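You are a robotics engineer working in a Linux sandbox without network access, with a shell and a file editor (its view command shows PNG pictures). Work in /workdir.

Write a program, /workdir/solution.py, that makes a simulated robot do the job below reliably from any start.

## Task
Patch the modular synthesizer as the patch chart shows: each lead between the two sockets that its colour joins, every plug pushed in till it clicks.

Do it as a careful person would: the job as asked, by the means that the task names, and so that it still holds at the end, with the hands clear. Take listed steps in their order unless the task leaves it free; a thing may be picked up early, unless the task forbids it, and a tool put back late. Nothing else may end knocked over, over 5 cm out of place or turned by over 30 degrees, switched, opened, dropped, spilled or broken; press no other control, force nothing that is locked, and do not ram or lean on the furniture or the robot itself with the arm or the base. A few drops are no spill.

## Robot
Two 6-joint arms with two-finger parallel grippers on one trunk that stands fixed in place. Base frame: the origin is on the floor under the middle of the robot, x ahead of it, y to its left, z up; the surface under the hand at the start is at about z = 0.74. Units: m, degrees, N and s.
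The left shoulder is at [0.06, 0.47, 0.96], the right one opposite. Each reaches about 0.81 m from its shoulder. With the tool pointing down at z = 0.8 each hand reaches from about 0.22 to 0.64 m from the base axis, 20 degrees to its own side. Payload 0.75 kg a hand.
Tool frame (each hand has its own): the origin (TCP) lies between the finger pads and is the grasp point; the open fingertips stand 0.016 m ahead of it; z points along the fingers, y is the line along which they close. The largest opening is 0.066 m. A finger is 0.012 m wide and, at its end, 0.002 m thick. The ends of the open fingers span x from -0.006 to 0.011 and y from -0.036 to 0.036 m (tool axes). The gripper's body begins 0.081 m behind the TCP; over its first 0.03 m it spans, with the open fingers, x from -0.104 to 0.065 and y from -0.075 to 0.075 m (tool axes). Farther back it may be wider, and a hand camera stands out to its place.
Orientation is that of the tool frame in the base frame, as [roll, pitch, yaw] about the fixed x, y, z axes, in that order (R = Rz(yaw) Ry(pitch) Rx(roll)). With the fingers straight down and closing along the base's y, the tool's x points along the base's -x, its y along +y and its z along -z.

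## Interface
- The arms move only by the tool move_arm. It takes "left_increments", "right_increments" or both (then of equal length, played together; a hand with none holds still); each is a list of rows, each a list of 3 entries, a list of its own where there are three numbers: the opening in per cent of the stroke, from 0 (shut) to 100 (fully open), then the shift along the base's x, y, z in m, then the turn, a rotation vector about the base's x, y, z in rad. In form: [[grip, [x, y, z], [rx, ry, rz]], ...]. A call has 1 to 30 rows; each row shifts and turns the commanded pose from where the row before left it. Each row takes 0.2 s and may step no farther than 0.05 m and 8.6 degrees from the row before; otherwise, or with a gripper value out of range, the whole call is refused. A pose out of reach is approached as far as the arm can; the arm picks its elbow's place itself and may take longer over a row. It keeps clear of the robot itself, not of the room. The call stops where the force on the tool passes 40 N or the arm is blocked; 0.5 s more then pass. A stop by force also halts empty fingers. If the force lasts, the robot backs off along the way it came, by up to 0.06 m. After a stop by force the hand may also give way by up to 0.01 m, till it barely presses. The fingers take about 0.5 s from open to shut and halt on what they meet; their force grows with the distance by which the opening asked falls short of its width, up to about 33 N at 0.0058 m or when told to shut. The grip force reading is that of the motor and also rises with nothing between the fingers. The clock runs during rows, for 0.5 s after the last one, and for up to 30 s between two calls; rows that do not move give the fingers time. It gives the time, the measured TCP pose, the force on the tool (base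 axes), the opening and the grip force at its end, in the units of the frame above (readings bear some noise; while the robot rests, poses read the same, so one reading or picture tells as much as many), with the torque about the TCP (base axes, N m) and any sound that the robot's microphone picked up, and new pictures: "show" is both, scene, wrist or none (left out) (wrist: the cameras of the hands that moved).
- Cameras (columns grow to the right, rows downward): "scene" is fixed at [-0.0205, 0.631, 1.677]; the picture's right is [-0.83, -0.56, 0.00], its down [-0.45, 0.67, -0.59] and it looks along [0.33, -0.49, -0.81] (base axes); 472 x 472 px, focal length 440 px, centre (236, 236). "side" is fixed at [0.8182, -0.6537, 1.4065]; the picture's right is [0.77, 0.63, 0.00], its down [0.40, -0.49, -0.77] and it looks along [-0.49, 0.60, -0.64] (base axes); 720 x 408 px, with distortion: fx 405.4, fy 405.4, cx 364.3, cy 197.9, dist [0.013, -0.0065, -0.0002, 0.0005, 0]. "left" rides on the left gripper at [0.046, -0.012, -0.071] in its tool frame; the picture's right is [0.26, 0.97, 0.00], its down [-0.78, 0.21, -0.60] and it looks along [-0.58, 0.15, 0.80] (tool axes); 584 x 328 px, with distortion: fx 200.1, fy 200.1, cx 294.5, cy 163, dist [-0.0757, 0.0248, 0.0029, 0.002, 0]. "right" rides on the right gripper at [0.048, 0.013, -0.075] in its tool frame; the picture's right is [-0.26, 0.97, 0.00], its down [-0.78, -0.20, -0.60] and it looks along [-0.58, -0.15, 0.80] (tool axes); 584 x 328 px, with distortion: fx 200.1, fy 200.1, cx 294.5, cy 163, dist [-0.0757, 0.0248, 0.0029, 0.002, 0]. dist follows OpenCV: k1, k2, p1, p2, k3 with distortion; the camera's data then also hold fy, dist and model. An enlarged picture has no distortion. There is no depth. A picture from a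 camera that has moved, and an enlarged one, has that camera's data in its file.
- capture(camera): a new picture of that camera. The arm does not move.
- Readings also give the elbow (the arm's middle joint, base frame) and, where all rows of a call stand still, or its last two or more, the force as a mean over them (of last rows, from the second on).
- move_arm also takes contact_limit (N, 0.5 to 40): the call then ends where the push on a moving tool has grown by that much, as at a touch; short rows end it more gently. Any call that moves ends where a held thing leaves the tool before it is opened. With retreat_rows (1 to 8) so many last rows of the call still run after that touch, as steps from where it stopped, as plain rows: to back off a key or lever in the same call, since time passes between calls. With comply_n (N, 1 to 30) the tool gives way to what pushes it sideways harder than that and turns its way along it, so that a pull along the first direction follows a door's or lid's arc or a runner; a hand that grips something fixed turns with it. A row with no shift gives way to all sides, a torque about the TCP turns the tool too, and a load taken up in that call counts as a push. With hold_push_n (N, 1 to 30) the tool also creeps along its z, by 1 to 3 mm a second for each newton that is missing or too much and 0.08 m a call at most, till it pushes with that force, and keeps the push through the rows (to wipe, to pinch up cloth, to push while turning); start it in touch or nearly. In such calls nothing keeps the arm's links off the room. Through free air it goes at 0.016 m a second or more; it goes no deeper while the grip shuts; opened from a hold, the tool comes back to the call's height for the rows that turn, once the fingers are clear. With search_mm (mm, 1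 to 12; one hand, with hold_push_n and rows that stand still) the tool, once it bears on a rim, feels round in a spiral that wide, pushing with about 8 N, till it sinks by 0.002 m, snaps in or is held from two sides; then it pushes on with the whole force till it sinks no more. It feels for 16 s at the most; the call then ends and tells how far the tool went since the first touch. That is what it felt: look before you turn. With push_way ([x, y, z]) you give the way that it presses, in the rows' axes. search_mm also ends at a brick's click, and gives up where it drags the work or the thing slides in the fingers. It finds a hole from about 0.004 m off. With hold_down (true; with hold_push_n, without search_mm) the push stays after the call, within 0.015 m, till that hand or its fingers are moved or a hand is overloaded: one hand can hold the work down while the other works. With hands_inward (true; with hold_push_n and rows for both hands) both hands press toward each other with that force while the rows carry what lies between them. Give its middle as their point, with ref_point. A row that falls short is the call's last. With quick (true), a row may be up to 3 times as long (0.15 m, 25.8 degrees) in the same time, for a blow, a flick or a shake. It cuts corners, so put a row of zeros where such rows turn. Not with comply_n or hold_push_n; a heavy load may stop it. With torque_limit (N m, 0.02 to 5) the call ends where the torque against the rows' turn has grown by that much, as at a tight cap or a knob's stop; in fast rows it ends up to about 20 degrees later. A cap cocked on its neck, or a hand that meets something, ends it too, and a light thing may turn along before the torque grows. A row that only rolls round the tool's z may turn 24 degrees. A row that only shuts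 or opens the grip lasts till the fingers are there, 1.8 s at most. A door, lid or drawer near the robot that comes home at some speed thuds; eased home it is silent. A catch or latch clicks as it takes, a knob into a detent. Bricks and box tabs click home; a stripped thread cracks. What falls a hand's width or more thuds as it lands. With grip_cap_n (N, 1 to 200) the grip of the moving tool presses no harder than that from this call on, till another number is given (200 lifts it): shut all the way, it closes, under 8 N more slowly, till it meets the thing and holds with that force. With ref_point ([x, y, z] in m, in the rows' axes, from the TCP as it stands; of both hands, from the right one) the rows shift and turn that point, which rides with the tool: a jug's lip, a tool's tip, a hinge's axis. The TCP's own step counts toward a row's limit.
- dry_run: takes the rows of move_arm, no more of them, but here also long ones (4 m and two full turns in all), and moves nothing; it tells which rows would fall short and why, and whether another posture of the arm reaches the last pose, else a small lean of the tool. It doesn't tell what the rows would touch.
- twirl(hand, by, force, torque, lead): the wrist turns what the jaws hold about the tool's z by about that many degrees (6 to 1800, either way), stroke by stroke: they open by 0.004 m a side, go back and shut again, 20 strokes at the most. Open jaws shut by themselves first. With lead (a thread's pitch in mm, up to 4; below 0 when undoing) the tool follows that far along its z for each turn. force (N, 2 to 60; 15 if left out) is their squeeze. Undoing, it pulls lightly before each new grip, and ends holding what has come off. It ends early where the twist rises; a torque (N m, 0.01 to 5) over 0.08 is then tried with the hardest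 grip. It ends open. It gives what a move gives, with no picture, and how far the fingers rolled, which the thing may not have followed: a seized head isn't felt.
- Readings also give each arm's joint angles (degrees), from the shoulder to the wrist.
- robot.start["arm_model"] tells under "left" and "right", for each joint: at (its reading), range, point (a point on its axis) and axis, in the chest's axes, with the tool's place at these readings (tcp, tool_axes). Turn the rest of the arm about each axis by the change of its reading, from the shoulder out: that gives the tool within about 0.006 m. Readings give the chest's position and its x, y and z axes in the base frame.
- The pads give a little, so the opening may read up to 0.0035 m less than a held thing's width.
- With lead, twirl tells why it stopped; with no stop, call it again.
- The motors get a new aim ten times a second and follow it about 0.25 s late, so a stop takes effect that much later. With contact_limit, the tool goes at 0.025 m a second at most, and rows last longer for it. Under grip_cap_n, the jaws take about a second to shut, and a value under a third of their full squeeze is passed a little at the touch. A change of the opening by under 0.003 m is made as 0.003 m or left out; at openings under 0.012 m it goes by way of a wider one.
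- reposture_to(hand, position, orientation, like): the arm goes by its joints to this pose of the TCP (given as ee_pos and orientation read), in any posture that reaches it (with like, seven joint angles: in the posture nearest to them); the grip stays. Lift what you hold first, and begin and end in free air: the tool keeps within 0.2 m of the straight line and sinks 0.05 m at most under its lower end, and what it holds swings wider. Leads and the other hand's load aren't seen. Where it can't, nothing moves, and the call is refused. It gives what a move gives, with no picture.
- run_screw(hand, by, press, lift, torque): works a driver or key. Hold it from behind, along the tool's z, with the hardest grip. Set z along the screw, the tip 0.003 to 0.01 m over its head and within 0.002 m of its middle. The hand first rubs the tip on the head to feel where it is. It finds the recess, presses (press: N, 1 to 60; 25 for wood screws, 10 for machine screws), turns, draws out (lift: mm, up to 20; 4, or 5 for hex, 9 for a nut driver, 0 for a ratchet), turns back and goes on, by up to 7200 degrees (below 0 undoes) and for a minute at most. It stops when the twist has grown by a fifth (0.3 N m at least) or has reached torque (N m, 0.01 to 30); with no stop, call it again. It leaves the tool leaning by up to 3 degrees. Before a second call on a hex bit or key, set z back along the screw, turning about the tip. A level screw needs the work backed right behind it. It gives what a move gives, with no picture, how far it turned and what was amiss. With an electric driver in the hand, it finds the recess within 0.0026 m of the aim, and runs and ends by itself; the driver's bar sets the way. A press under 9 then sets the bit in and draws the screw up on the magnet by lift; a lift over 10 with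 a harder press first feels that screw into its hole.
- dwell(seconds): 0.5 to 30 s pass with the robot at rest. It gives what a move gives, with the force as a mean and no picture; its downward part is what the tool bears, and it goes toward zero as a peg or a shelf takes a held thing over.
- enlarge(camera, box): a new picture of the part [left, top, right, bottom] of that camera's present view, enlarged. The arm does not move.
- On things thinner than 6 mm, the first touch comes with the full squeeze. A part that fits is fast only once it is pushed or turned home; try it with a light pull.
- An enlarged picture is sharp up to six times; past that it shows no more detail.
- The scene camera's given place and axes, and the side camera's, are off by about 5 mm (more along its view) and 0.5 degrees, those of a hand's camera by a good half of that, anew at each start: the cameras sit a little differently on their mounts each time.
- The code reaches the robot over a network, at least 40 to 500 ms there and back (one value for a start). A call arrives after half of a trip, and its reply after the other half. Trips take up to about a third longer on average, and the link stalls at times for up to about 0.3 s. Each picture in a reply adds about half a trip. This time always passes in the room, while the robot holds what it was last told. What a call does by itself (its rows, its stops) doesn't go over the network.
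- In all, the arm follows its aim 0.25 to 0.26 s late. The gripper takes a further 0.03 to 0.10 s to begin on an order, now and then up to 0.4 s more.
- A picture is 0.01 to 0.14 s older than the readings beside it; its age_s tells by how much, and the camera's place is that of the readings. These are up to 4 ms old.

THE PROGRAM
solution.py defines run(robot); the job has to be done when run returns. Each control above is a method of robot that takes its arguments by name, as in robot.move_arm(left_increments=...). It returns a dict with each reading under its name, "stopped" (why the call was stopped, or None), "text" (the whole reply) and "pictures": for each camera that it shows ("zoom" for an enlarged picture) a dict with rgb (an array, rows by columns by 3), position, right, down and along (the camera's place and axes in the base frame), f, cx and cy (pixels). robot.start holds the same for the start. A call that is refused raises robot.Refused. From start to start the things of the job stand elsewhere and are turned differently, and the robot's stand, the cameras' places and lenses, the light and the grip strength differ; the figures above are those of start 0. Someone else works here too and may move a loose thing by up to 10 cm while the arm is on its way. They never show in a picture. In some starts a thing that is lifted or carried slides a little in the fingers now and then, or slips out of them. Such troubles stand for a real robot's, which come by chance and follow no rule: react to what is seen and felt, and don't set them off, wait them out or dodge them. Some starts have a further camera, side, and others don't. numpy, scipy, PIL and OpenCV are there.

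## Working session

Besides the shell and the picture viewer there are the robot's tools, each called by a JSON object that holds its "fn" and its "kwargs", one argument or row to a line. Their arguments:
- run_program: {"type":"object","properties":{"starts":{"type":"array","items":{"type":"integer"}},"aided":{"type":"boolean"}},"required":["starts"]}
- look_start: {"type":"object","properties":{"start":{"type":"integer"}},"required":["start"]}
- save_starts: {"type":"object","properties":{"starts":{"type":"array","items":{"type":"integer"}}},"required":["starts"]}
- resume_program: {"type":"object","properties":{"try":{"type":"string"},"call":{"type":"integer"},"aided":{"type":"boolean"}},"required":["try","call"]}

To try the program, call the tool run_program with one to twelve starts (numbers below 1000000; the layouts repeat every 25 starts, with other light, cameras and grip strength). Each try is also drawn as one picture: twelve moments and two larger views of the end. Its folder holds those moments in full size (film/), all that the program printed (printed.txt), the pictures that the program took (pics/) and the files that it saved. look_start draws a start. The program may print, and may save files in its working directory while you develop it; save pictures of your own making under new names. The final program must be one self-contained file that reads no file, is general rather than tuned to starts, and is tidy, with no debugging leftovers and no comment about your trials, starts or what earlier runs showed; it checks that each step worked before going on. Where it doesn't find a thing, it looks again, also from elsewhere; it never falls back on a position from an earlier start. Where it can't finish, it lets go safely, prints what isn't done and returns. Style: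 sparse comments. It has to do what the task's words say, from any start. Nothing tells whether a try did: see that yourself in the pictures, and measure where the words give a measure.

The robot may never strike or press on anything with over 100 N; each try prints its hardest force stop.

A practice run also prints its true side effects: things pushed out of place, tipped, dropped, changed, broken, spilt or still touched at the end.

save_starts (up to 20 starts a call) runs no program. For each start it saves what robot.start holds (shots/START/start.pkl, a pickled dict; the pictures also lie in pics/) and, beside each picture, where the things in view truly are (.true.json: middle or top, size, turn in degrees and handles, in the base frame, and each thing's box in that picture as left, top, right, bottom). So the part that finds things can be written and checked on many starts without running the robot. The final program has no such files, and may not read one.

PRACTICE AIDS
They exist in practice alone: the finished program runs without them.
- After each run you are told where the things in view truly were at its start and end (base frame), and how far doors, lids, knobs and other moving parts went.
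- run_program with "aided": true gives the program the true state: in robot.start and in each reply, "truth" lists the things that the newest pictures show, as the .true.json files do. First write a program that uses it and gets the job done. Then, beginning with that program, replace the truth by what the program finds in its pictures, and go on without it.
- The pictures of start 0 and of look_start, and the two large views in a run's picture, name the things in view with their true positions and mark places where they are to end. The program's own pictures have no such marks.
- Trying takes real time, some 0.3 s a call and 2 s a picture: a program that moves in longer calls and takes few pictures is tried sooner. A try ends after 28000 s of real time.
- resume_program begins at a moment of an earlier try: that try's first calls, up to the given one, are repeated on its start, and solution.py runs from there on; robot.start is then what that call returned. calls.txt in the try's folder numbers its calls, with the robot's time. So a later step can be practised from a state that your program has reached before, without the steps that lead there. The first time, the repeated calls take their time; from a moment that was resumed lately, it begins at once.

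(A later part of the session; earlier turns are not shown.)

```bash
cd /workdir; cat src/a_base.py src/b_arm.py
```

```text
"""Patch the modular synthesizer as its chart shows.

Both arms are first calibrated against the socket rings. A plug is then picked up by its pin, passed
to the other hand, which takes the barrel from behind, and pushed into its socket till it clicks.
"""
import cv2
import numpy as np
from scipy import ndimage
from scipy.optimize import least_squares
from scipy.spatial.transform import Rotation

X, Y, Z = np.eye(3)
DEG = np.pi / 180
random = np.random.default_rng(0)


class Failed(Exception):
    pass


class Unreachable(Failed):
    pass


# ---------------------------------------------------------------- geometry (poses are 4 x 4, batched)

def norm(v):
    return np.linalg.norm(v, axis=-1)


def unit(v):
    return v / np.maximum(norm(v), 1e-12)[..., None]


def dot(a, b):
    return (a * b).sum(-1)


def over(x):
    return np.maximum(x, 0)


def vec(*parts):
    return np.stack(np.broadcast_arrays(*parts), -1).astype(float)


def pose(position=(0, 0, 0), axes=np.eye(3)):
    position = np.asarray(position, float)
    out = np.zeros(np.broadcast_shapes(position.shape[:-1], axes.shape[:-2]) + (4, 4))
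    out[..., :3, :3], out[..., :3, 3], out[..., 3, 3] = axes, position, 1
    return out


def spin(angle, i, j):
    out = pose(np.zeros(np.shape(angle) + (3,)))
    out[..., i, i] = out[..., j, j] = np.cos(angle)
    out[..., j, i], out[..., i, j] = np.sin(angle), -np.sin(angle)
    return out


def rx(angle):
    return spin(angle, 1, 2)


def ry(angle):
    return spin(angle, 2, 0)


def rz(angle):
    return spin(angle, 0, 1)


def place(frame):
    return frame[..., :3, 3]


def axis(frame, i=2):
    return frame[..., :3, i]


def inv(frame):
    axes = np.swapaxes(frame[..., :3, :3], -1, -2)
    return pose(-(axes @ frame[..., :3, 3:])[..., 0], axes)


def apply(frame, points):
    return np.asarray(points) @ np.swapaxes(frame[..., :3, :3], -1, -2) + frame[..., None, :3, 3]


def nudge(six):
    return pose(six[..., :3], Rotation.from_rotvec(six[..., 3:]).as_matrix())


def between(a, b):
    step = inv(a) @ b
    return np.concatenate([place(step), Rotation.from_matrix(step[..., :3, :3]).as_rotvec()], -1)


def turn_between(a, b):
    return Rotation.from_matrix(b[..., :3, :3] @ np.swapaxes(a[..., :3, :3], -1, -2)).as_rotvec()


def facing(position, direction):
    """A pose with z along the direction and y level."""
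    return (pose(position) @ rz(np.arctan2(direction[..., 1], direction[..., 0]))
            @ ry(np.arctan2(norm(direction[..., :2]), direction[..., 2])))


def box_distance(points, low, high):
    out = np.maximum(low - points, points - high)
    return norm(over(out)) + np.minimum(out.max(-1), 0)


def rod_distance(points, a, b):
    share = np.clip((points - a) @ (b - a) / dot(b - a, b - a), 0, 1)
    return norm(points - a - share[..., None] * (b - a))


def minimise(cost, middle, spread, rounds=14, size=300, first=1500):
    """Evolutionary search; cost takes a batch of parameter rows."""
    middle, spread = np.array(middle, float), np.array(spread, float)
    pool = np.vstack([middle, middle + spread * random.uniform(-1, 1, (first, len(middle)))])
    costs = cost(pool)
    for turn in range(rounds):
        keep = np.argsort(costs)[:max(size // (3 + turn), 12)]
        pool, costs = pool[keep], costs[keep]
        a, b, c = pool[random.integers(len(pool), size=(3, size))]
        young = a + (b - c) * random.uniform(0, 1, (size, 1))
        young += spread * random.normal(size=young.shape) * 0.12 * 0.7 ** turn
        pool, costs = np.vstack([pool, young]), np.concatenate([costs, cost(young)])
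    return pool[costs.argmin()], costs.min()


# ---------------------------------------------------------------- pictures

def camera_pose(picture):
    axes = np.stack([picture['right'], picture['down'], picture['along']], 1)
    return pose(picture['position'], Rotation.from_matrix(axes).as_matrix())


def sample(image, pixels):
    flat = np.nan_to_num(pixels, nan=-9).clip(-9, 9999).astype(np.float32).reshape(-1, pixels.shape[-2], 2)
    parts = [cv2.remap(image, part, None, cv2.INTER_LINEAR) for part in np.array_split(flat, len(flat) // 30000 + 1)]
    return np.concatenate(parts).reshape(pixels.shape[:-1] + image.shape[2:])


def blur(image, sigma):
    return cv2.GaussianBlur(image.astype(np.float32), (0, 0), sigma)


def chroma(rgb):
    """log(red / green) + i log(green / blue), with the camera's tone curve taken out."""
    rgb = rgb.astype(np.float32)
    return np.log((rgb + 4) / (315 - rgb)) @ np.complex64([1, 1j - 1, -1j])


class View:
    def __init__(self, picture, frame, cast=0):
        self.rgb, self.pose, self.cast = np.asarray(picture['rgb']), frame, cast
        self.f = np.array([picture['f'], picture.get('fy', picture['f'])], float)
        self.centre = np.array([picture['cx'], picture['cy']], float)
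        self.dist = np.array(picture.get('dist', np.zeros(5)), float)
        self.size = np.array(self.rgb.shape[1::-1])

    def project(self, points, frame=None):
        frame = self.pose if frame is None else frame
        local = (points - place(frame)) @ frame[:3, :3]
        flat = local[..., :2] / np.where(local[..., 2:] > 0.005, local[..., 2:], np.nan)
        if self.dist.any():
            k1, k2, p1, p2, k3 = self.dist
            x, y = flat[..., 0], flat[..., 1]
            r = x * x + y * y
            gain = 1 + r * (k1 + r * (k2 + r * k3)) + 2 * (p1 * y + p2 * x)
            flat = flat * gain[..., None] + r[..., None] * [p2, p1]
        return flat * self.f + self.centre

    def rays(self, pixels):
        flat = (np.reshape(pixels, (-1, 1, 2)) - self.centre) / self.f
        flat = cv2.undistortPointsIter(flat, np.eye(3), self.dist, None, None, (cv2.TERM_CRITERIA_COUNT, 25, 0))
        return unit(np.c_[flat[:, 0], np.ones(len(flat))] @ self.pose[:3, :3].T)

    def shows(self, points, border=0):
        pixels = self.project(points)
        return ((pixels >= border) & (pixels <= self.size - 1 - border)).all(-1)

    def rectify(self, plane, half, step):
        """The picture laid on the x-y plane of a pose; returns it with each pixel's place in that plane."""
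        grid = vec(*np.meshgrid(*(np.arange(-h, h, step) for h in half), indexing='ij'), 0)
        return sample(self.rgb, self.project(apply(plane, grid))), grid


# ---------------------------------------------------------------- the arms

UPPER_ARM, FOREARM, HAND = 0.3059, 0.3, 0.2
STROKE = 0.066
JOINT_LOW = np.array([-120, -60, 22, -150, 16, -166]) * DEG
JOINT_HIGH = np.array([120, 78, 155, 150, 118, 166]) * DEG
PLAY = np.array([0.17, 0.62, 0.43, 0.25, 0.1, 0.22]) * DEG
STIFFNESS = np.array([43, 235, 250, 40, 90, 20])

# Balls (x, y, z, radius) that cover the hand; a finger's y counts from its pad.
FINGER_BALLS = np.array([
    [0, 1, 13.5, 2], [7.5, 1, 14, 2], [3.5, 2, 9, 3], [-1, 3, 3, 4], [7, 3, 3, 4], [-3, 5, -5, 5], [7.5, 5.5, -5, 5.5],
    [-5, 7, -15, 6], [8, 9, -15, 7], [-8, 11, -30, 10], [12, 13, -30, 11], [-16, 14, -52, 14], [14, 16, -50, 15],
    [0, 15, -73, 22]]) / 1000
BODY_BALLS = np.array([
    [0, -56, -94, 27], [0, -20, -94, 27], [0, 20, -94, 27], [0, 56, -94, 27], [-87, 0, -125, 36], [-45, 0, -125, 26],
    [0, 0, -130, 40], [0, 0, -168, 40], [0, 0, -205, 45]]) / 1000
CAMERA_BALL = np.array([53, 13, -87, 14]) / 1000
# The outline of a fingertip as the hand camera sees it.
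FINGER_OUTLINE = np.array([[-15, 3.63, -25], [-1.2, -0.17, 15], [8.87, 0.09, 15.6], [14.6, 14.8, -15]]) / 1000


def sag(joints):
    """How far gravity pulls the joints off their command."""
    fore = joints[..., 1] + joints[..., 2]
    lever = np.sin(fore) + 0.3 * (np.sin(fore) * np.cos(joints[..., 4])
                                  + np.cos(fore) * np.cos(joints[..., 3]) * np.sin(joints[..., 4]))
    return vec(0, 0.62 * (1.6 * np.sin(joints[..., 1]) + lever), 0.48 * lever, 0, 0, 0) * DEG


class Arm:
    def __init__(self, start, side):
        self.side, self.sign = side, 1 if side == 'left' else -1
        self.shoulder = np.add(start['chest position'], start['arm_model'][side]['point'][1])
        self.offset = np.zeros(6)
        self.read(start)
        self.mount = self.given_mount = inv(self.tool) @ camera_pose(start['pictures'][side])
        self.lens = View(start['pictures'][side], self.mount)
        self.command = self.reading - sag(self.joints)
        self.grip, self.cast, self.adrift = STROKE, 0, False
        # The held plug's pose in the tool's frame: as last seen, and as it was taken.
        self.hold = self.anchor = None

    def read(self, reply):
        axes = Rotation.from_euler('xyz', reply[self.side + '_orientation'], degrees=True).as_matrix()
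        self.reading = self.solve(pose(reply[self.side + '_ee_pos'], axes))
        self.opening, self.angles = reply[self.side + '_opening'], reply[self.side + '_joint angles']
        self.wrench = np.r_[reply.get(self.side + '_mean force', reply[self.side + '_force']), reply[self.side + '_torque']]

    @property
    def joints(self):
        return self.reading + self.offset

    @property
    def tool(self):
        return self.forward(self.joints)

    def chain(self, joints):
        q = np.moveaxis(joints, -1, 0)
        elbow = pose(self.shoulder) @ rz(q[0]) @ ry(q[1]) @ pose(UPPER_ARM * Z)
        wrist = elbow @ ry(q[2]) @ pose(FOREARM * Z)
        return elbow, wrist, wrist @ rz(q[3]) @ ry(q[4]) @ rz(q[5]) @ pose(HAND * Z)

    def forward(self, joints):
        return self.chain(joints)[2]

    def solve(self, tool):
        wrist = place(tool) - HAND * axis(tool) - self.shoulder
        waist = np.arctan2(wrist[..., 1], wrist[..., 0])
        bend = (dot(wrist, wrist) - UPPER_ARM ** 2 - FOREARM ** 2) / (2 * UPPER_ARM * FOREARM)
        elbow = np.arccos(np.clip(bend, -1, 1))
        lift = (np.arctan2(norm(wrist[..., :2]), wrist[..., 2])
                - np.arctan2(FOREARM * np.sin(elbow), UPPER_ARM + FOREARM * np.cos(elbow)))
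        w = ry(-lift - elbow) @ rz(-waist) @ tool
        # Out of reach shows as a negative elbow angle.
        return vec(waist, lift, elbow - over(bend - 1), np.arctan2(w[..., 1, 2], w[..., 0, 2]),
                   np.arccos(np.clip(w[..., 2, 2], -1, 1)), np.arctan2(w[..., 2, 1], -w[..., 2, 0]))

    def strain(self, joints):
        """Zero inside the joints' working range."""
        reading = joints - self.offset
        return (over(JOINT_LOW - reading) + over(reading - JOINT_HIGH)).sum(-1)

    def awkward(self, joints):
        """Soft cost of a posture: near a joint's limit or a singularity."""
        q = joints - self.offset
        return (30 * self.strain(joints) + 3 * over(35 * DEG - q[..., 4]) ** 2 + 3 * over(35 * DEG - q[..., 2]) ** 2
                + 0.1 * q[..., 3] ** 2 + 0.02 * q[..., 5] ** 2)

    def balls(self, joints, opening):
        elbow, wrist, tool = self.chain(joints)
        finger = FINGER_BALLS + [0, opening / 2, 0, 0]
        hand = np.vstack([finger, finger * [1, -1, 1, 1], CAMERA_BALL * [1, -self.sign, 1, 1], BODY_BALLS])
        links = [apply(end, np.outer([0, -0.06, -0.12, -0.18, -0.24], Z)) for end in (wrist, elbow)]
        return np.concatenate([apply(tool, hand[:, :3])] + links, -2), np.r_[hand[:, 3], np.full(10, 0.045)]

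    def yielding(self, joints, wrench):
        """How far the command must lie beyond the joints for the tool to exert a force and torque."""
        tool, moved = self.forward(joints), self.forward(joints + 1e-5 * np.eye(6))
        return wrench @ np.c_[place(moved) - place(tool), turn_between(tool, moved)].T / 1e-5 / STIFFNESS

    def commands(self, path, speed):
        """One command a row for a path of true joint angles, allowing for sag and for the play in the joints."""
        readings = np.vstack([self.reading, path - self.offset])
        lead = self.command - self.reading + sag(self.joints)
        slack = np.clip(lead, -PLAY, PLAY)
        rest = np.clip(lead - slack, -0.3 * PLAY, 0.3 * PLAY)
        commands = [self.command]
        for before, now in zip(readings, readings[1:]):
            way = np.clip((now - before) / (0.03 * DEG), -1, 1)
            slack = np.where(way * slack > 0.7 * PLAY * abs(way), slack,
                             slack + abs(way) * (0.8 * PLAY * np.sign(way) - slack))
            commands.append(now - sag(now + self.offset) + slack + rest)
        commands = np.array(commands)
        poses = self.forward(commands)
        steps = between(poses[:-1], poses[1:])
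        clock = np.r_[0, np.cumsum(np.maximum(norm(steps[:, :3]) / (0.2 * speed), norm(steps[:, 3:]) / 0.125))]
        ticks = np.linspace(0, clock[-1], int(clock[-1] * 1.1) + 2)[1:]
        return vec(*(np.interp(np.r_[ticks, clock[-1]], clock, joint) for joint in commands.T))

    def rows(self, commands):
        poses = self.forward(np.vstack([self.command, commands]))
        return [[float(100 * self.grip / STROKE), shift.tolist(), turn.tolist()]
                for shift, turn in zip(np.diff(place(poses), axis=0), turn_between(poses[:-1], poses[1:]))]
```

```bash
cd /workdir; cat src/c_panel.py src/d_plug.py
```

```text
# ---------------------------------------------------------------- the panel

SOCKETS = {(column, row): np.array([0.023 - 0.046 * row, 0.132 - 0.066 * column, 0])
           for column in range(5) for row in range(3) if (column, row) not in ((0, 2), (3, 2))}
RINGS = np.array(list(SOCKETS.values()))
KNOBS = np.array([[0.064, 0.132 - 0.066 * column, 0] for column in range(5)])
CASE_LOW, CASE_HIGH = np.array([-0.11, -0.178, -0.07]), np.array([0.11, 0.178, 0.001])
PANEL_HEIGHT, RING_RADIUS = 0.061, 0.0086


def ring_map(image, step):
    """How much each place of a rectified picture looks like a socket's white ring."""
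    reach = int(0.0125 / step)
    radius = np.hypot(*np.mgrid[-reach:reach + 1, -reach:reach + 1]) * step
    ring = np.clip((0.0083 - radius) / step + 0.5, 0, 1) * np.clip((radius - 0.0035) / step + 0.5, 0, 1)
    disc = (radius < 0.0118).astype(np.float32)
    ring = blur(ring, 0.0008 / step)
    ring = (ring - (ring * disc).sum() / disc.sum()) * disc
    white = image.min(2).astype(np.float32)
    spread = cv2.filter2D(white * white, -1, disc) - cv2.filter2D(white, -1, disc) ** 2 / disc.sum()
    return cv2.filter2D(white, -1, ring / np.sqrt((ring * ring).sum())) / np.sqrt(over(spread) + 64 * disc.sum())


def find_rings(view, plane, half, step=0.001, least=0.6):
    image, grid = view.rectify(plane, half, step)
    score = ring_map(image, step)
    peaks = (score == ndimage.maximum_filter(score, int(0.009 / step))) & (score > least)
    found = []
    for i, j in np.argwhere(peaks[1:-1, 1:-1]) + 1:
        fine = [(a - c) / min(a - 2 * b + c, -1e-6) / 2 for a, b, c in (score[i - 1:i + 2, j], score[i, j - 1:j + 2])]
        found.append(grid[i, j] + step * np.r_[fine, 0])
    return np.reshape(found, (-1, 3))


def centre_ring(view, ring, plug):
    """Moves a ring's pose onto its outline in the picture; also gives the share of the outline that was seen."""
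    white, radius = blur(view.rgb.min(2), 0.7), RING_RADIUS
    turn = np.linspace(0, 2 * np.pi, 60, endpoint=False)
    way = vec(np.cos(turn), np.sin(turn), 0)
    for reach in (0.004, 0.002, 0.001):
        across = np.linspace(-reach, reach, 33)
        points = apply(ring, way[:, None] * (radius + across)[:, None])
        values = sample(white, view.project(points))
        fall = over(-np.gradient(values, axis=1))
        share = over(fall - 0.4 * fall.max(1, keepdims=True)) * (abs(across - across[fall.argmax(1), None]) < 0.0008) + 1e-9
        edge = share @ across / share.sum(1)
        weight = np.clip((values[:, :16].max(1) - values[:, 17:].min(1)) / 60, 0, 1) * ~hidden(view, points[:, 16], plug)
        fit = least_squares(lambda x: np.r_[weight * (x[2] + way[:, :2] @ x[:2] - edge), radius + x[2] - RING_RADIUS] / 0.0002,
                            np.zeros(3), loss='cauchy', x_scale=0.001)
        ring, radius = ring @ pose(np.r_[fit.x[:2], 0]), radius + fit.x[2]
    return ring, (weight * (abs(fit.fun[:-1]) < 1)).mean() * (abs(radius - RING_RADIUS) < 0.0006)


def match_rings(view, panel):
    """Tells which ring is which socket, however far off the guess of the panel is."""
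    found = find_rings(view, panel, (0.26, 0.34))
    if len(found) < 3:
        return None
    seen, model = found[:, :2] @ [1, 1j], RINGS[:, :2] @ [1, 1j]
    i, j = np.nonzero(np.triu(abs(seen[:, None] - seen) < 0.17, 1))
    k, m = np.nonzero(abs(abs(model[:, None] - model) - 0.09) < 0.05)
    gain = ((seen[i] - seen[j])[:, None] / (model[k] - model[m])).ravel()
    shift = np.repeat(seen[i], len(k)) - gain * np.tile(model[k], len(i))
    sane = (abs(np.log(abs(gain))) < 0.22) & (abs(np.angle(gain)) < 1)
    if not sane.any():
        return None
    gain, shift = gain[sane, None], shift[sane, None]
    gaps = abs((gain * model + shift)[..., None] - seen)

    def redness(y):
        spots = gain * (np.linspace(-0.085, 0.045, 9) + 1j * y) + shift
        return np.median(chroma(sample(view.rgb, view.project(apply(panel, vec(spots.real, spots.imag, 0))))).real, 1)

    brown = np.clip(np.maximum(redness(0.02), redness(-0.02)) - np.maximum(redness(0.066), redness(-0.066)), -0.5, 0.5)
    best = (np.exp(-(gaps.min(2) / 0.008) ** 2).sum(1) + 4 * brown - 8 * abs(shift[:, 0])).argmax()
    good = gaps[best].min(1) < 0.012
    return RINGS[good], view.project(apply(panel, found[gaps[best].argmin(1)[good]]))


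def sight_panel(view, panel, least=6):
    """The camera's pose in the panel's frame with a weight for its errors, or None."""
    match = match_rings(view, panel)
    if match is None:
        return None
    rings, pixels = match
    camera = inv(panel) @ view.pose
    for tolerance in (0.007, 0.003, 0.0012, None):
        if len(rings) < (4 if tolerance else least):
            return None
        fit = least_squares(lambda x: np.r_[np.nan_to_num(view.project(rings, camera @ nudge(x)) - pixels).ravel() / 0.2,
                                            x * 3], np.zeros(6), loss='soft_l1', x_scale=0.01)
        camera = camera @ nudge(fit.x)
        if tolerance:
            panel = view.pose @ inv(camera)
            found = find_rings(view, panel, (0.08, 0.17))
            if not len(found):
                return None
            gaps = norm(RINGS[:, None] - found)
            good = gaps.min(1) < tolerance
            rings, pixels = RINGS[good], view.project(apply(panel, found[gaps.argmin(1)[good]]))
    doubt = np.linalg.inv(fit.jac.T @ fit.jac) + np.diag(np.repeat([0.0005, 0.12 * DEG], 3) ** 2)
    return camera, np.linalg.inv(np.linalg.cholesky(doubt))


def finger_edges(view, opening):
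    """The fingers' outline as a list of (start, end, ray through a measured point), in the tool's frame."""
    grey, mount = view.rgb.astype(np.float32).mean(2), view.pose
    lines = [(side * (a + opening / 2 * Y), side * (b + opening / 2 * Y)) for side in np.array([[1, 1, 1], [1, -1, 1]])
             for a, b in zip(FINGER_OUTLINE, FINGER_OUTLINE[1:])]
    ends = np.repeat(lines, 10, 0)
    points = ends[:, 0] + np.tile(np.linspace(0.15, 0.85, 10), len(lines))[:, None] * (ends[:, 1] - ends[:, 0])
    way = unit(view.project(ends[:, 1]) - view.project(ends[:, 0]))
    outward = way[:, ::-1] * [1, -1] * np.sign(ends[:, 0, 1:2])
    across = np.linspace(-3.5, 3.5, 29)

    def profiles(pixels):
        return sample(grey, pixels[..., None, :] + across[:, None] * outward[:, None])

    def cost(shifts):
        values = profiles(view.project(points - shifts[:, None]))
        return -np.clip(values[..., 16:22].mean(-1) - values[..., 7:13].mean(-1), -40, 70).mean(1)

    shift, contrast = minimise(cost, np.zeros(3), np.full(3, 0.009), rounds=8)
    pixels = view.project(points - shift)
    values = profiles(pixels)
    slope = np.gradient(ndimage.gaussian_filter1d(values, 2, 1), axis=1)
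    weight = over(slope - 0.4 * slope.max(1, keepdims=True)) + 1e-9
    rays = view.rays(pixels + outward * (weight @ across / weight.sum(1))[:, None]) @ mount[:3, :3]
    good = values[:, -4] - values[:, 3] > 40
    return (ends[good], rays[good]) if contrast < -25 else None


class Calibration:
    """Joint offsets, camera mounts and the panel's pose, fitted to all sightings together."""

    def __init__(self, arms, panel):
        self.arms, self.sightings, self.edges = arms, [], []
        self.values = self.guess = np.r_[np.zeros(24), place(panel), np.arctan2(panel[1, 0], panel[0, 0])]

    def unpack(self, values):
        parts = {arm.side: (part[:6], arm.given_mount @ nudge(part[6:]))
                 for arm, part in zip(self.arms, values[:24].reshape(2, 12))}
        return parts, pose(values[24:27]) @ rz(values[27])

    def misfit(self, values):
        parts, panel = self.unpack(values)
        out = [values[:24] / np.tile(np.repeat([3 * DEG, 3 * DEG, 0.003, 0.35 * DEG], 3), 2),
               (values - self.guess)[24:] / [0.1, 0.1, 0.015, 1]]
        for arm, reading, camera, weight in self.sightings:
            offset, mount = parts[arm.side]
            out.append(weight @ between(panel @ camera, arm.forward(reading + offset) @ mount))
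        for arm, ends, rays in self.edges:
            mount = parts[arm.side][1]
            normals = unit(np.cross(ends[:, 0] - place(mount), ends[:, 1] - place(mount)))
            out.append(dot(normals, rays @ mount[:3, :3].T) / 0.003)
        return np.concatenate(out)

    def solve(self):
        fit = least_squares(self.misfit, self.values, loss='soft_l1', f_scale=2, x_scale=0.01, ftol=1e-6)
        self.values = fit.x
        parts, panel = self.unpack(fit.x)
        for arm in self.arms:
            arm.offset, arm.mount = parts[arm.side]
        return panel


# ---------------------------------------------------------------- the chart
# Its pose has the origin in the middle of the lower edge, x up the sheet and z out of it.

CHART_LEAN, CHART_HALF_WIDTH, CHART_HEIGHT = 60 * DEG, 0.21, 0.297
CHART_DOTS = np.vstack([RINGS, KNOBS]) * 1.165 + [0.134, 0, 0]
# Each dot, then four places on the bare paper around it.
CHART_SPOTS = (CHART_DOTS[:, None] + 0.017 * vec([0, 0.75, 0.75, -0.3, -0.3], [0, 0.75, -0.75, 1, -1], 0)).reshape(-1, 3)
INKS = {'red': (0.84, 0.25, 0.24), 'yellow': (0.97, 0.87, 0.3), 'blue': (0.27, 0.42, 0.88), 'green': (0.36, 0.72, 0.38),
        'orange': (0.97, 0.57, 0.25), None: (0.42, 0.4, 0.37)}


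def find_chart(view, table):
    scale = view.f[0] / norm([0.8, 0, table + 0.1] - place(view.pose))
    white = np.log(blur(view.rgb.min(2), 0.004 * scale) + 20)

    def chart(x):
        return pose(vec(x[..., 0], x[..., 1], table)) @ rz(x[..., 2]) @ ry(-CHART_LEAN - x[..., 3])

    def cost(x, most):
        values = sample(white, view.project(apply(chart(x), CHART_SPOTS))).reshape(len(x), -1, 5)
        paper = np.sort(values[..., 1:], -1)[..., 1]
        return -(np.clip(paper - values[..., 0], -0.3, most) * (paper > np.log(90))).mean(1)

    best, contrast = minimise(lambda x: cost(x, 0.5), [0.72, 0, 0, 0], [0.24, 0.33, 0.6, 0.01], first=40000, size=900)
    note('chart contrast', contrast) #dev
    return chart(minimise(lambda x: cost(x, 3), best, [0.01, 0.01, 0.05, 0.01])[0]) if contrast < -0.27 else None


def read_chart(view, chart):
    """The colour of each socket that shows one clearly."""
    scale = view.f[0] / norm(place(chart) - place(view.pose))
    colours = sample(blur(view.rgb, 0.0018 * scale), view.project(apply(chart, CHART_SPOTS))).reshape(-1, 5, 3)[:len(RINGS)]
    paper = np.median(colours[:, 1:], 1)
    gaps = norm((colours[:, 0] / (paper + 1))[:, None] - list(INKS.values()))
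    names = [list(INKS)[i] for i in gaps.argmin(1)]
    return {key: name for key, name, gap, white in zip(SOCKETS, names, gaps.min(1), paper.min(1))
            if name and gap < 0.3 and white > 80}


# ---------------------------------------------------------------- plugs
# A plug's pose has its origin in the middle of the barrel and z toward the tip of the pin.

BARREL_RADIUS, BARREL_END, PIN_RADIUS, TIP, BOOT_END = 0.00725, 0.018, 0.003175, 0.048, -0.0285
PIN_LENGTH = TIP - BARREL_END
# A lead's length between its plugs, and how far apart they may be held.
CORD, LEASH = 0.39, 0.33
PLUG_BALLS = np.array([[0, 0, z, BARREL_RADIUS if z < BARREL_END else PIN_RADIUS]
                       for z in (-0.022, -0.011, 0, 0.011, 0.024, 0.034, 0.045)])
WOOD = 0.42 + 0.67j
# Each colour's chroma, where it begins on the way there from the table's, and its least brightness unless fingers shade it.
COLOURS = {'red': (2.05 + 0.4j, 0.55, 35), 'orange': (1.55 + 1.4j, 0.5, 80), 'yellow': (0.55 + 1.95j, 0.45, 85),
           'green': (-1 + 1.1j, 0.42, 25), 'blue': (-0.75 - 0.95j, 0.68, 25)}


def boot(plug):
    return place(plug) + BOOT_END * axis(plug)


def ends(plug):
    return apply(plug, np.outer([BOOT_END, TIP], Z))


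def hidden(view, points, plug, margin=0.0012):
    """Which points lie behind the plug, as the camera sees them."""
    along = np.arange(-0.027, TIP - 0.002, 0.002)
    rod = apply(plug, np.outer(along, Z)) - place(view.pose)
    gaps = norm(np.cross(unit(points - place(view.pose))[..., None, :], rod))
    return (gaps < np.where(along < BARREL_END - 0.001, BARREL_RADIUS, PIN_RADIUS) + margin).any(-1)


def colour_cast(rgb):
    rgb = blur(rgb, 1)
    off = chroma(rgb[rgb.max(2) > 130]) - WOOD
    off = off[abs(off) < 0.4]
    return complex(np.median(off.real), np.median(off.imag)) if len(off) > 2000 else 0


def colour_map(view, colour, shaded=False):
    middle, begin, least = COLOURS[colour]
    rgb = blur(view.rgb, 0.7)
    way = (chroma(rgb) - view.cast - WOOD) / (middle - WOOD)
    aside = abs(way.imag) * abs(middle - WOOD) / (0.42 + 2.5 / (rgb.min(2) + 4))
    return (np.clip(0.5 + (way.real - begin) / 0.22, 0, 1) * np.clip(2.5 - 2 * aside, 0, 1)
            * np.clip(2 * rgb.max(2) / (12 if shaded else least) - 1.5, 0, 1)).astype(np.float32)


def coloured(view):
    return np.max([colour_map(view, colour) for colour in COLOURS], 0)


def outline(plugs, view, count, girth=1.0, pin_girth=None):
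    """Pixels along the barrel's outline in four runs, then, with pin_girth, five runs for pin and boot; and their normals."""
    middle, along = place(plugs)[..., None, :], axis(plugs)[..., None, :]
    sight = place(view.pose) - middle
    height = dot(sight, along)
    toward = sight - height[..., None] * along
    distance, toward, share = norm(toward), unit(toward), (np.arange(count) + 0.5) / count
    side = np.cross(along, toward)

    def run(z, radius, angle):
        z, radius, angle = (part[..., None] for part in np.broadcast_arrays(z, radius, angle, share)[:3])
        return middle + z * along + radius * (np.cos(angle) * toward + np.sin(angle) * side)

    def graze(radius):
        return np.arccos(np.minimum(radius / distance, 1))

    def flanks(back, front, thin, thick):
        return [run(back + t * (front - back), thin + t * (thick - thin), sign * graze(thick))
                for t, sign in ((share, 1), (1 - share, -1))]

    def rim(z, radius, seen, t):
        return run(z, radius, np.where(seen, graze(radius) + t * 2 * (np.pi - graze(radius)), graze(radius) * (1 - 2 * t)))

    radius = 0.0071 * girth
    runs = flanks(-0.017, 0.0175, radius, radius) + [rim(BARREL_END, radius, height > BARREL_END, share),
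                                                     rim(-0.0181, 0.93 * radius, height < -BARREL_END, 1 - share)]
    if pin_girth:
        radius, ball = 0.0031 * pin_girth, middle + (TIP - PIN_RADIUS) * along
        ahead = unit(np.cross(side, unit(place(view.pose) - ball)))
        turn = (share[:, None] - 0.5) * 2.4
        runs += flanks(0.026, 0.044, radius, radius) + flanks(-0.027, -0.021, 0.003, 0.0039)
        runs += [ball - 0.003 * (np.cos(turn) * ahead + np.sin(turn) * side)]
    pixels = view.project(np.stack(runs, -3))
    return pixels, unit(np.gradient(pixels, axis=-2))[..., ::-1] * [-1, 1]


def near(base, pivot=0.0):
    """Poses near base, from three shifts and two turns about a point on the plug's axis."""
    return lambda x: base @ pose(x[..., :3] + pivot * Z) @ rx(x[..., 3]) @ ry(x[..., 4]) @ pose(-pivot * Z)


def slipped(base, pivot):
    """Poses of a plug between the fingers; values of 3 stand for a large slip, values of 1 for the usual play."""
    return lambda x: near(base, pivot)(np.sinh(x[..., :5]) * [0.0009, 0.00004, 0.0016, 0.001, 0.09])


class PlugPicture:
    """Judges how well poses of a plug of one colour agree with a picture."""

    def __init__(self, view, colour, about, shaded):
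        self.view = view
        self.radius = view.f[0] * BARREL_RADIUS / max((inv(view.pose) @ np.r_[about, 1])[2], 0.03)
        self.colour = colour_map(view, colour, shaded)
        self.soft = blur(self.colour, max(0.2 * self.radius, 0.5))
        self.light = blur(view.rgb.max(2), max(0.08 * self.radius, 0.5))
        self.smooth = 16 * np.sqrt(blur(view.rgb, 0.8) + 6)

    def agreement(self, plugs):
        pixels, normals = outline(plugs, self.view, 6)
        reach = max(0.3 * self.radius, 1.2) * normals
        contrast = (sample(self.soft, pixels - reach) - sample(self.soft, pixels + reach)).mean(-1) @ [0.3, 0.3, 0.2, 0.2]
        spots = self.view.project(apply(plugs, np.outer([-0.011, 0, 0.011, -0.032, -0.036, 0.032, 0.036, -0.025, 0.025], Z)))
        colour, light = sample(self.colour, spots), np.log(sample(self.light, spots) + 20)
        tail = colour[..., 3:5].mean(-1) - colour[..., 5:7].mean(-1) + np.clip(light[..., 8] - light[..., 7], -1, 1)
        return contrast + 0.2 * colour[..., :3].mean(-1) + 0.1 * tail

    def contour(self, plug, girths=(0, 0)):
        return map(np.nan_to_num, outline(plug, self.view, 12, 1 + girths[0], 1 + girths[1]))

    def edges(self, plug, girths, width):
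        """The edges nearest to the outline, with their normals and weights."""
        pixels, normals = self.contour(plug, girths)
        across = np.linspace(-1, 1, 41) * max(width * self.radius, 2.5)
        line = pixels[..., None, :] + across[:, None] * normals[..., None, :]
        slope = norm(np.gradient(sample(self.smooth, line), across, axis=2))
        peak = (slope * np.exp(-1.5 * (across / across[-1]) ** 2)).argmax(2)[..., None]
        top = np.take_along_axis(slope, peak, 2)
        share = over(slope - 0.5 * top) * (abs(across - across[peak]) < 2.5) + 1e-9
        colour = sample(self.colour, line)
        weight = np.clip(top[..., 0] / 5 - 0.4, 0, 1) * ((line > 2) & (line < self.view.size - 3)).all((2, 3))
        weight[:4] *= np.clip(2 * (colour[:4, :, :8].mean(2) - colour[:4, :, -4:].mean(2)), 0, 1)
        weight[4:] *= 1 - colour[4:].max(2)
        return (pixels + normals * (share @ across / share.sum(2))[..., None], normals,
                weight * np.array([1, 1, 0.5, 0.4, 0.7, 0.7, 0.5, 0.5, 0.6])[:, None])


def fit_plug(views, colour, model, spread, shaded=False):
    """The best of the model's poses for five values within about spread, and a score that is near 1 if sure."""
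    pictures = [PlugPicture(view, colour, place(model(np.zeros(5))), shaded) for view in views]
    spread = np.array(spread, float)

    def cost(values):
        plugs = model(values)
        return 0.1 * ((values / spread) ** 2).sum(-1) - np.mean([p.agreement(plugs) for p in pictures], 0)

    # The barrel is faceted, so its width as seen is an unknown of each picture.
    values = np.r_[minimise(cost, np.zeros(5), spread, rounds=16)[0], np.zeros(2 * len(views))]
    doubt = np.r_[spread / 2, np.full(2 * len(views), 0.03)]
    for width in (0.5, 0.35, 0.2, 0.15):
        edges = [p.edges(model(values), g, width) for p, g in zip(pictures, values[5:].reshape(-1, 2))]

        def misfit(x):
            out = [x / doubt]
            for p, girths, (found, normals, weight) in zip(pictures, x[5:].reshape(-1, 2), edges):
                gaps = dot(next(p.contour(model(x), girths)) - found, normals) / (0.3 + 0.06 * width * p.radius)
                out.append((0.5 * weight * np.sign(gaps) * np.sqrt(np.log1p(gaps ** 2))).ravel())
            return np.concatenate(out)

        values = least_squares(misfit, values, x_scale=np.minimum(doubt, 0.05), max_nfev=12).x
    plug = model(values)
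    return plug, float(min(p.agreement(plug) for p in pictures))


def barrels(view, colour, height):
    """Rays to the patches of a colour that are too thick to be cable, the thickest first."""
    thick = ndimage.distance_transform_edt(cv2.morphologyEx(
        (colour_map(view, colour) > 0.35).astype(np.uint8), cv2.MORPH_CLOSE, np.ones((3, 3))))
    thick = blur(thick, 1.5)
    peaks = np.argwhere((thick == ndimage.maximum_filter(thick, 7)) & (thick > 1.2))
    if not len(peaks):
        return []
    rays = view.rays(peaks[:, ::-1])
    reach = (height - place(view.pose)[2]) / np.minimum(rays[:, 2], -0.05)
    ratio = thick[tuple(peaks.T)] * reach * (rays @ axis(view.pose)) / view.f[0] / BARREL_RADIUS
    return [rays[i] for i in np.argsort(-ratio) if 0.5 < ratio[i] < 2.5]
```

```bash
cd /workdir; cat src/e_rig.py
```

```text
# ---------------------------------------------------------------- moving and looking

STAND_FRONT, STAND_TOP = 0.19, 0.835


class Rig:
    """The two arms and what they have to keep clear of."""

    def __init__(self, robot):
        self.robot = robot
        self.left, self.right = self.arms = [Arm(robot.start, side) for side in ('left', 'right')]
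        self.panel = pose([0.48, 0, 0.8])
        self.chart = None
        self.seated = {}
        self.colour = None
        self.clicks = 0

    @property
    def table(self):
        return place(self.panel)[2] - PANEL_HEIGHT

    def other(self, arm):
        return self.right if arm is self.left else self.left

    def call(self, name, **arguments):
        try:
            reply = getattr(self.robot, name)(**arguments)
        except self.robot.Refused as refusal:
            raise Failed('%s was refused: %s' % (name, refusal))
        self.clicks += any('snap' in line or 'click' in line for line in reply['text'].split('\n') if line.startswith('heard'))
        if 'left_ee_pos' in reply:
            for arm in self.arms:
                arm.read(reply)
        return reply

    def room(self, points, without=None):
        """Distance from points to the table, the synthesizer with its knobs and plugs, the chart and the robot's stand."""
        local = (points - place(self.panel)) @ self.panel[:3, :3]
        gap = np.minimum(points[..., 2] - self.table, box_distance(local, CASE_LOW, CASE_HIGH))
        posts = [(knob, 0.011, 0.017) for knob in KNOBS]
        posts += [(SOCKETS[key], BARREL_RADIUS, 0.052) for key in self.seated if key != without]
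        near = gap < 0.11
        close, least = local[near], gap[near]
        for foot, radius, height in posts:
            aside = np.hypot(close[:, 0] - foot[0], close[:, 1] - foot[1]) - radius
            above = close[:, 2] - height
            least = np.minimum(least, np.hypot(over(aside), over(above)) + np.minimum(np.maximum(aside, above), 0))
        gap[near] = least
        stand = np.hypot(over(points[..., 0] - STAND_FRONT), over(points[..., 2] - STAND_TOP))
        return np.minimum.reduce([gap, stand, self.chart_distance(points)])

    def chart_distance(self, points):
        sheet = pose([0.55, 0, self.table]) @ ry(-CHART_LEAN) if self.chart is None else self.chart
        local = (points - place(sheet)) @ sheet[:3, :3]
        return box_distance(local, np.array([-0.2, -CHART_HALF_WIDTH, -0.25]), np.array([CHART_HEIGHT, CHART_HALF_WIDTH, 0.003]))

    def body(self, arm, joints, opening=None, hold=None):
        points, radii = arm.balls(joints, arm.opening if opening is None else opening)
        radii = radii + np.minimum(0.3 * radii, 0.006)
        if hold is not None:
            points = np.concatenate([points, apply(arm.forward(joints) @ hold, PLUG_BALLS[:, :3])], -2)
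            radii = np.r_[radii, PLUG_BALLS[:, 3]]
        return points, radii

    def clearance(self, body, against=None, without=None):
        points, radii = body
        gap = (self.room(points, without) - radii).min(-1)
        return gap if against is None else np.minimum(gap, apart(body, against))

    def standing(self, arm):
        return self.body(arm, arm.joints, hold=arm.hold)

    def drive(self, arm, commands, show='none'):
        rows = arm.rows(commands)
        for first in range(0, len(rows), 30):
            reply = self.call('move_arm', show=show if first + 30 >= len(rows) else 'none',
                              **{arm.side + '_increments': rows[first:first + 30]})
            if reply['stopped'] or 'out of reach' in reply['text']:
                arm.command, arm.adrift = arm.reading - sag(arm.joints), True
                raise Failed('the %s arm was stopped: %s' % (arm.side, reply['stopped'] or 'out of reach'))
        arm.command = commands[-1]
        return reply

    def follow(self, arm, path, speed=0.2, **options):
        reply = self.drive(arm, arm.commands(path, speed), **options)
        note('   miss', arm.side, between(arm.forward(path[-1]), arm.tool)[:3] * 1000, (path[-1] - arm.joints) / DEG) #dev
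        return reply

    def resync(self, arm):
        """Sets the commanded pose anew, since a stop leaves it unknown."""
        tool = arm.forward(arm.command)
        self.call('reposture_to', hand=arm.side, position=place(tool).tolist(), like=list(arm.angles),
                  orientation=Rotation.from_matrix(tool[:3, :3]).as_euler('xyz', degrees=True).tolist())
        arm.adrift = False

    def relax(self, arm):
        self.drive(arm, np.linspace(arm.command, arm.reading - sag(arm.joints), 5)[[1, 2, 3, 4, 4]])

    def glide(self, arm, tool, speed=0.08, **options):
        """A straight move of the tool."""
        start = arm.tool
        path = arm.solve(start @ nudge(np.linspace(0, 1, 21)[1:, None] * between(start, tool)))
        if path[:, 2].min() < 8 * DEG or abs(np.diff(np.vstack([arm.joints, path]), axis=0)).max() > 0.5:
            raise Unreachable('a straight move is out of reach')
        return self.follow(arm, path, speed, **options)

    def settle(self, arm, tool, tolerance):
        miss = between(arm.tool, tool)
        if norm(miss[:3]) > tolerance or norm(miss[3:]) > 1.5 * DEG:
            self.glide(arm, tool, 0.05)

    def set_grip(self, arm, opening):
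        arm.grip = opening
        self.drive(arm, np.array([arm.command] * 2))

    def other_end(self, arm=None):
        """Where the lead in work is plugged in or held, other than by this arm; None if nowhere."""
        plugs = [each.tool @ each.hold for each in self.arms if each is not arm and each.hold is not None]
        plugs += [self.seat(key) for key, colour in self.seated.items() if colour == self.colour]
        return boot(plugs[0]) if plugs else None

    def seat(self, key):
        return self.panel @ pose(SOCKETS[key] + BARREL_END * Z) @ ry(np.pi)

    def route(self, arm, goal):
        start, against, tether = arm.joints, self.standing(self.other(arm)), self.other_end(arm)
        opening = max(arm.opening, arm.grip)

        def paths(bends, count):
            t = np.linspace(0, 1, count + 1)[1:, None]
            return (start + t * (goal - start) + 3 * t * (1 - t) ** 2 * bends[..., None, :6]
                    + 3 * t * t * (1 - t) * bends[..., None, 6:])

        def gaps(joints):
            return self.clearance(self.body(arm, joints, opening, arm.hold), against)

        ends = np.minimum(gaps(np.array([start, goal])), 0.035)
        share = np.linspace(0, 1, 21)[1:]
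        span = max(abs(goal - start).max(), 0.02) * 0.08
        wanted = np.minimum(0.035, np.minimum(ends[0] + share * span, ends[1] + (1 - share) * span)) - 0.002
        allowed = max(arm.strain(start), arm.strain(goal)) + 0.01

        def faults(bends):
            joints = paths(bends, 20)
            out = over(wanted - gaps(joints)).max(-1) + 0.1 * over(arm.strain(joints) - allowed).max(-1)
            if tether is not None and arm.hold is not None:
                reach = norm(boot(arm.forward(joints) @ arm.hold) - tether)
                out += over(reach - np.maximum(reach[..., [0, -1]].max(-1, keepdims=True), LEASH)).max(-1) * 0.3
            return out

        bends = np.zeros(12)
        if faults(bends) > 0.004:
            bends, _ = minimise(lambda b: 100 * faults(b) + 0.3 * norm(b * np.tile([1, 1, 1, 0.4, 0.4, 0.2], 2)),
                                bends, np.full(12, 0.7), rounds=12, size=50, first=150)
            if gaps(paths(bends, 40)).min() < min(ends.min(), 0.004) - 0.004:
                raise Unreachable('no free way for the %s arm' % arm.side)
        return paths(bends, 40)

    def travel(self, arm, goal, **options):
        if arm.adrift and self.clearance(self.standing(arm), self.standing(self.other(arm))) > 0.015:
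            self.resync(arm)
        return self.follow(arm, self.route(arm, goal), 0.2 if arm.hold is None else 0.15, **options)

    def view(self, arm, reply=None):
        reply = reply or self.call('capture', camera=arm.side)
        return View(reply['pictures'][arm.side], arm.tool @ arm.mount, arm.cast)

    def zoom(self, arm, points, margin):
        """An enlarged picture from a hand's camera that takes in the points."""
        camera, lens = arm.tool @ arm.mount, arm.lens
        pixels = np.nan_to_num(lens.project(np.reshape(points, (-1, 3)), camera))
        pad = lens.f[0] * margin / norm(np.reshape(points, (-1, 3)) - place(camera)).min()
        half = np.minimum(np.maximum(np.ptp(pixels, axis=0) / 2 + pad, lens.size / 12), lens.size / 2 - 1)
        middle = np.clip((pixels.min(0) + pixels.max(0)) / 2, half, lens.size - 1 - half)
        box = np.r_[middle - half, middle + half].round().astype(int).tolist()
        return View(self.call('enlarge', camera=arm.side, box=box)['pictures']['zoom'], camera, arm.cast)

    def viewpoint(self, arm, point, distance, azimuth=None, tilt=25 * DEG, roll=0.0, aim=-13 * DEG):
        """Joint angles from which the hand's camera sees a point, the tool about as azimuth, tilt and roll say."""
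        if azimuth is None:
            azimuth = np.arctan2(*(point - arm.shoulder)[1::-1])
        wish, against = np.array([azimuth, tilt, roll, distance]), self.standing(self.other(arm))

        def joints(x):
            return arm.solve(pose(point) @ rz(x[..., 0]) @ ry(np.pi - x[..., 1]) @ rz(x[..., 2])
                             @ pose(-place(arm.mount) - x[..., 3:] * vec(np.sin(aim), 0, np.cos(aim))))

        def cost(x):
            q = joints(x)
            gap = self.clearance(self.body(arm, q, max(arm.opening, arm.grip), arm.hold), against)
            return 30 * arm.strain(q) + 300 * over(0.025 - gap) + (((x - wish) * [1, 1.5, 0.7, 8]) ** 2).sum(-1)

        best, _ = minimise(cost, wish, [1.2, 0.7, 1.5, 0.6 * distance], rounds=8, size=100, first=400)
        if arm.strain(joints(best)) > 0.02:
            raise Unreachable('no view for the %s hand' % arm.side)
        return joints(best)

    def look(self, arm, point, distance, **wish):
        return self.view(arm, self.travel(arm, self.viewpoint(arm, point, distance, **wish), show='wrist'))

    def park(self, arm):
        goal = arm.solve(pose(arm.shoulder + [0.3, -0.04 * arm.sign, 0]) @ ry(np.pi))
        if abs(goal - arm.joints).max() > 0.05:
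            self.travel(arm, goal)

    def level(self, view, camera):
        """The panel's pose on the table, from a camera's pose in its frame."""
        panel = view.pose @ inv(camera)
        ray = place(panel) - place(view.pose)
        middle = place(panel) + ray * (place(self.panel)[2] - place(panel)[2]) / ray[2]
        return pose(middle) @ rz(np.arctan2(panel[1, 0], panel[0, 0]))

    def glimpse(self):
        """A rough place of the panel, from the fixed camera."""
        picture = self.call('capture', camera='scene')['pictures']['scene']
        view = View(picture, camera_pose(picture))
        sighting = sight_panel(view, self.panel)
        if sighting:
            self.panel = self.level(view, sighting[0])

    def panel_moved(self, arm, view):
        """Whether the synthesizer has left its place; if so, it is found again."""
        rings = find_rings(view, self.panel, (0.08, 0.17))
        note('rings', len(rings), (norm(RINGS[:, None] - rings).min(0) < 0.004).sum()) #dev
        if (norm(RINGS[:, None] - rings).min(0) < 0.004).sum() > max(1, len(rings) / 2):
            return False
        for distance in (0.24, 0.3):
            view = self.look(arm, place(self.panel), distance)
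            sighting = sight_panel(view, self.panel)
            if sighting:
                panel = self.level(view, sighting[0])
                if norm(apply(panel, RINGS) - apply(self.panel, RINGS)).max() > 0.004:
                    self.panel = panel
                    return True
                break
        return False

    def read_chart(self):
        point, marks = np.array([0.76, place(self.panel)[1], self.table + 0.1]), {}
        for arm, distance, tilt, aside in ((self.left, 0.5, 45, 0), (self.right, 0.42, 35, 0), (self.left, 0.38, 25, 0.15),
                                           (self.right, 0.45, 45, -0.15), (self.left, 0.33, 30, 0), (self.right, 0.33, 15, 0)):
            arm.grip = 0.012
            view = self.look(arm, point + aside * Y * (self.chart is None), distance, tilt=tilt * DEG, aim=-14 * DEG)
            chart = find_chart(view, self.table)
            if chart is not None:
                self.chart, point = chart, apply(chart, CHART_DOTS[:len(RINGS)]).mean(0)
                marks.update(read_chart(view, chart))
            self.park(arm)
            patch = {colour: [key for key in marks if marks[key] == colour] for colour in COLOURS}
            note('chart', None if chart is None else place(chart), patch) #dev
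            if all(len(keys) == 2 for keys in patch.values()):
                return patch
            marks = {key: colour for key, colour in marks.items() if len(patch[colour]) <= 2}
        raise Failed('the chart could not be read')

    def calibrate(self):
        for arm in self.arms:
            self.park(arm)
        self.glimpse()
        calibration = Calibration(self.arms, self.panel)
        for arm in self.arms:
            for shift in ([0.45, 0.03, -0.06], [0.5, 0.1, -0.08], [0.4, -0.05, -0.04]):
                tool = pose(arm.shoulder + np.multiply(shift, [1, arm.sign, 1])) @ ry(190 * DEG)
                picture = self.travel(arm, arm.solve(tool), show='wrist')['pictures'][arm.side]
                arm.cast = colour_cast(picture['rgb'])
                edges = finger_edges(View(picture, arm.given_mount), arm.opening)
                if edges and len(edges[0]) > 45:
                    calibration.edges.append((arm, *edges))
                    break
            calibration.solve()
            arm.grip, seen = 0.012, 0
            for aside, distance, swing, tilt, roll in SURVEY:
                point = apply(self.panel, [[-0.02, aside * arm.sign, 0]])[0]
                azimuth = np.arctan2(*(point - arm.shoulder)[1::-1]) + swing * DEG * arm.sign
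                view = self.look(arm, point, distance, azimuth=azimuth, tilt=tilt * DEG, roll=roll * DEG * arm.sign)
                sighting = sight_panel(view, self.panel, 6 if seen > 1 else 8)
                if sighting and (seen < 2 or norm(place(self.panel @ sighting[0]) - place(view.pose)) < 0.015):
                    calibration.sightings.append((arm, arm.reading, *sighting))
                    self.panel, seen = calibration.solve(), seen + 1
                if seen == 7:
                    break
            if seen < 4:
                raise Failed('the panel was not found')
            self.park(arm)


# Views of the panel: place along it, distance, and the tool's swing, tilt and roll.
SURVEY = [(0, 0.33, 0, 25, 0), (0, 0.27, 0, 35, 50), (0.04, 0.2, 25, 30, -50), (0.04, 0.22, 0, 25, -130),
          (0, 0.19, 0, 30, 0), (0.05, 0.2, -25, 20, 90), (0, 0.21, -10, 35, 140), (0, 0.38, 0, 30, 20), (0.05, 0.25, 15, 15, 0),
          (0, 0.25, -15, 35, -30), (-0.03, 0.28, 0, 45, 30), (0.03, 0.18, 10, 30, 40)]


def bulk(body):
    """A body without its fingers."""
    return body[0][..., 2 * len(FINGER_BALLS):, :], body[1][2 * len(FINGER_BALLS):]


def apart(body, other):
    (a, a_radii), (b, b_radii) = body, other
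    squares = dot(a, a)[..., :, None] + dot(b, b)[..., None, :] - 2 * a @ np.swapaxes(b, -1, -2)
    return (np.sqrt(over(squares)) - a_radii[:, None] - b_radii).min((-1, -2))
```

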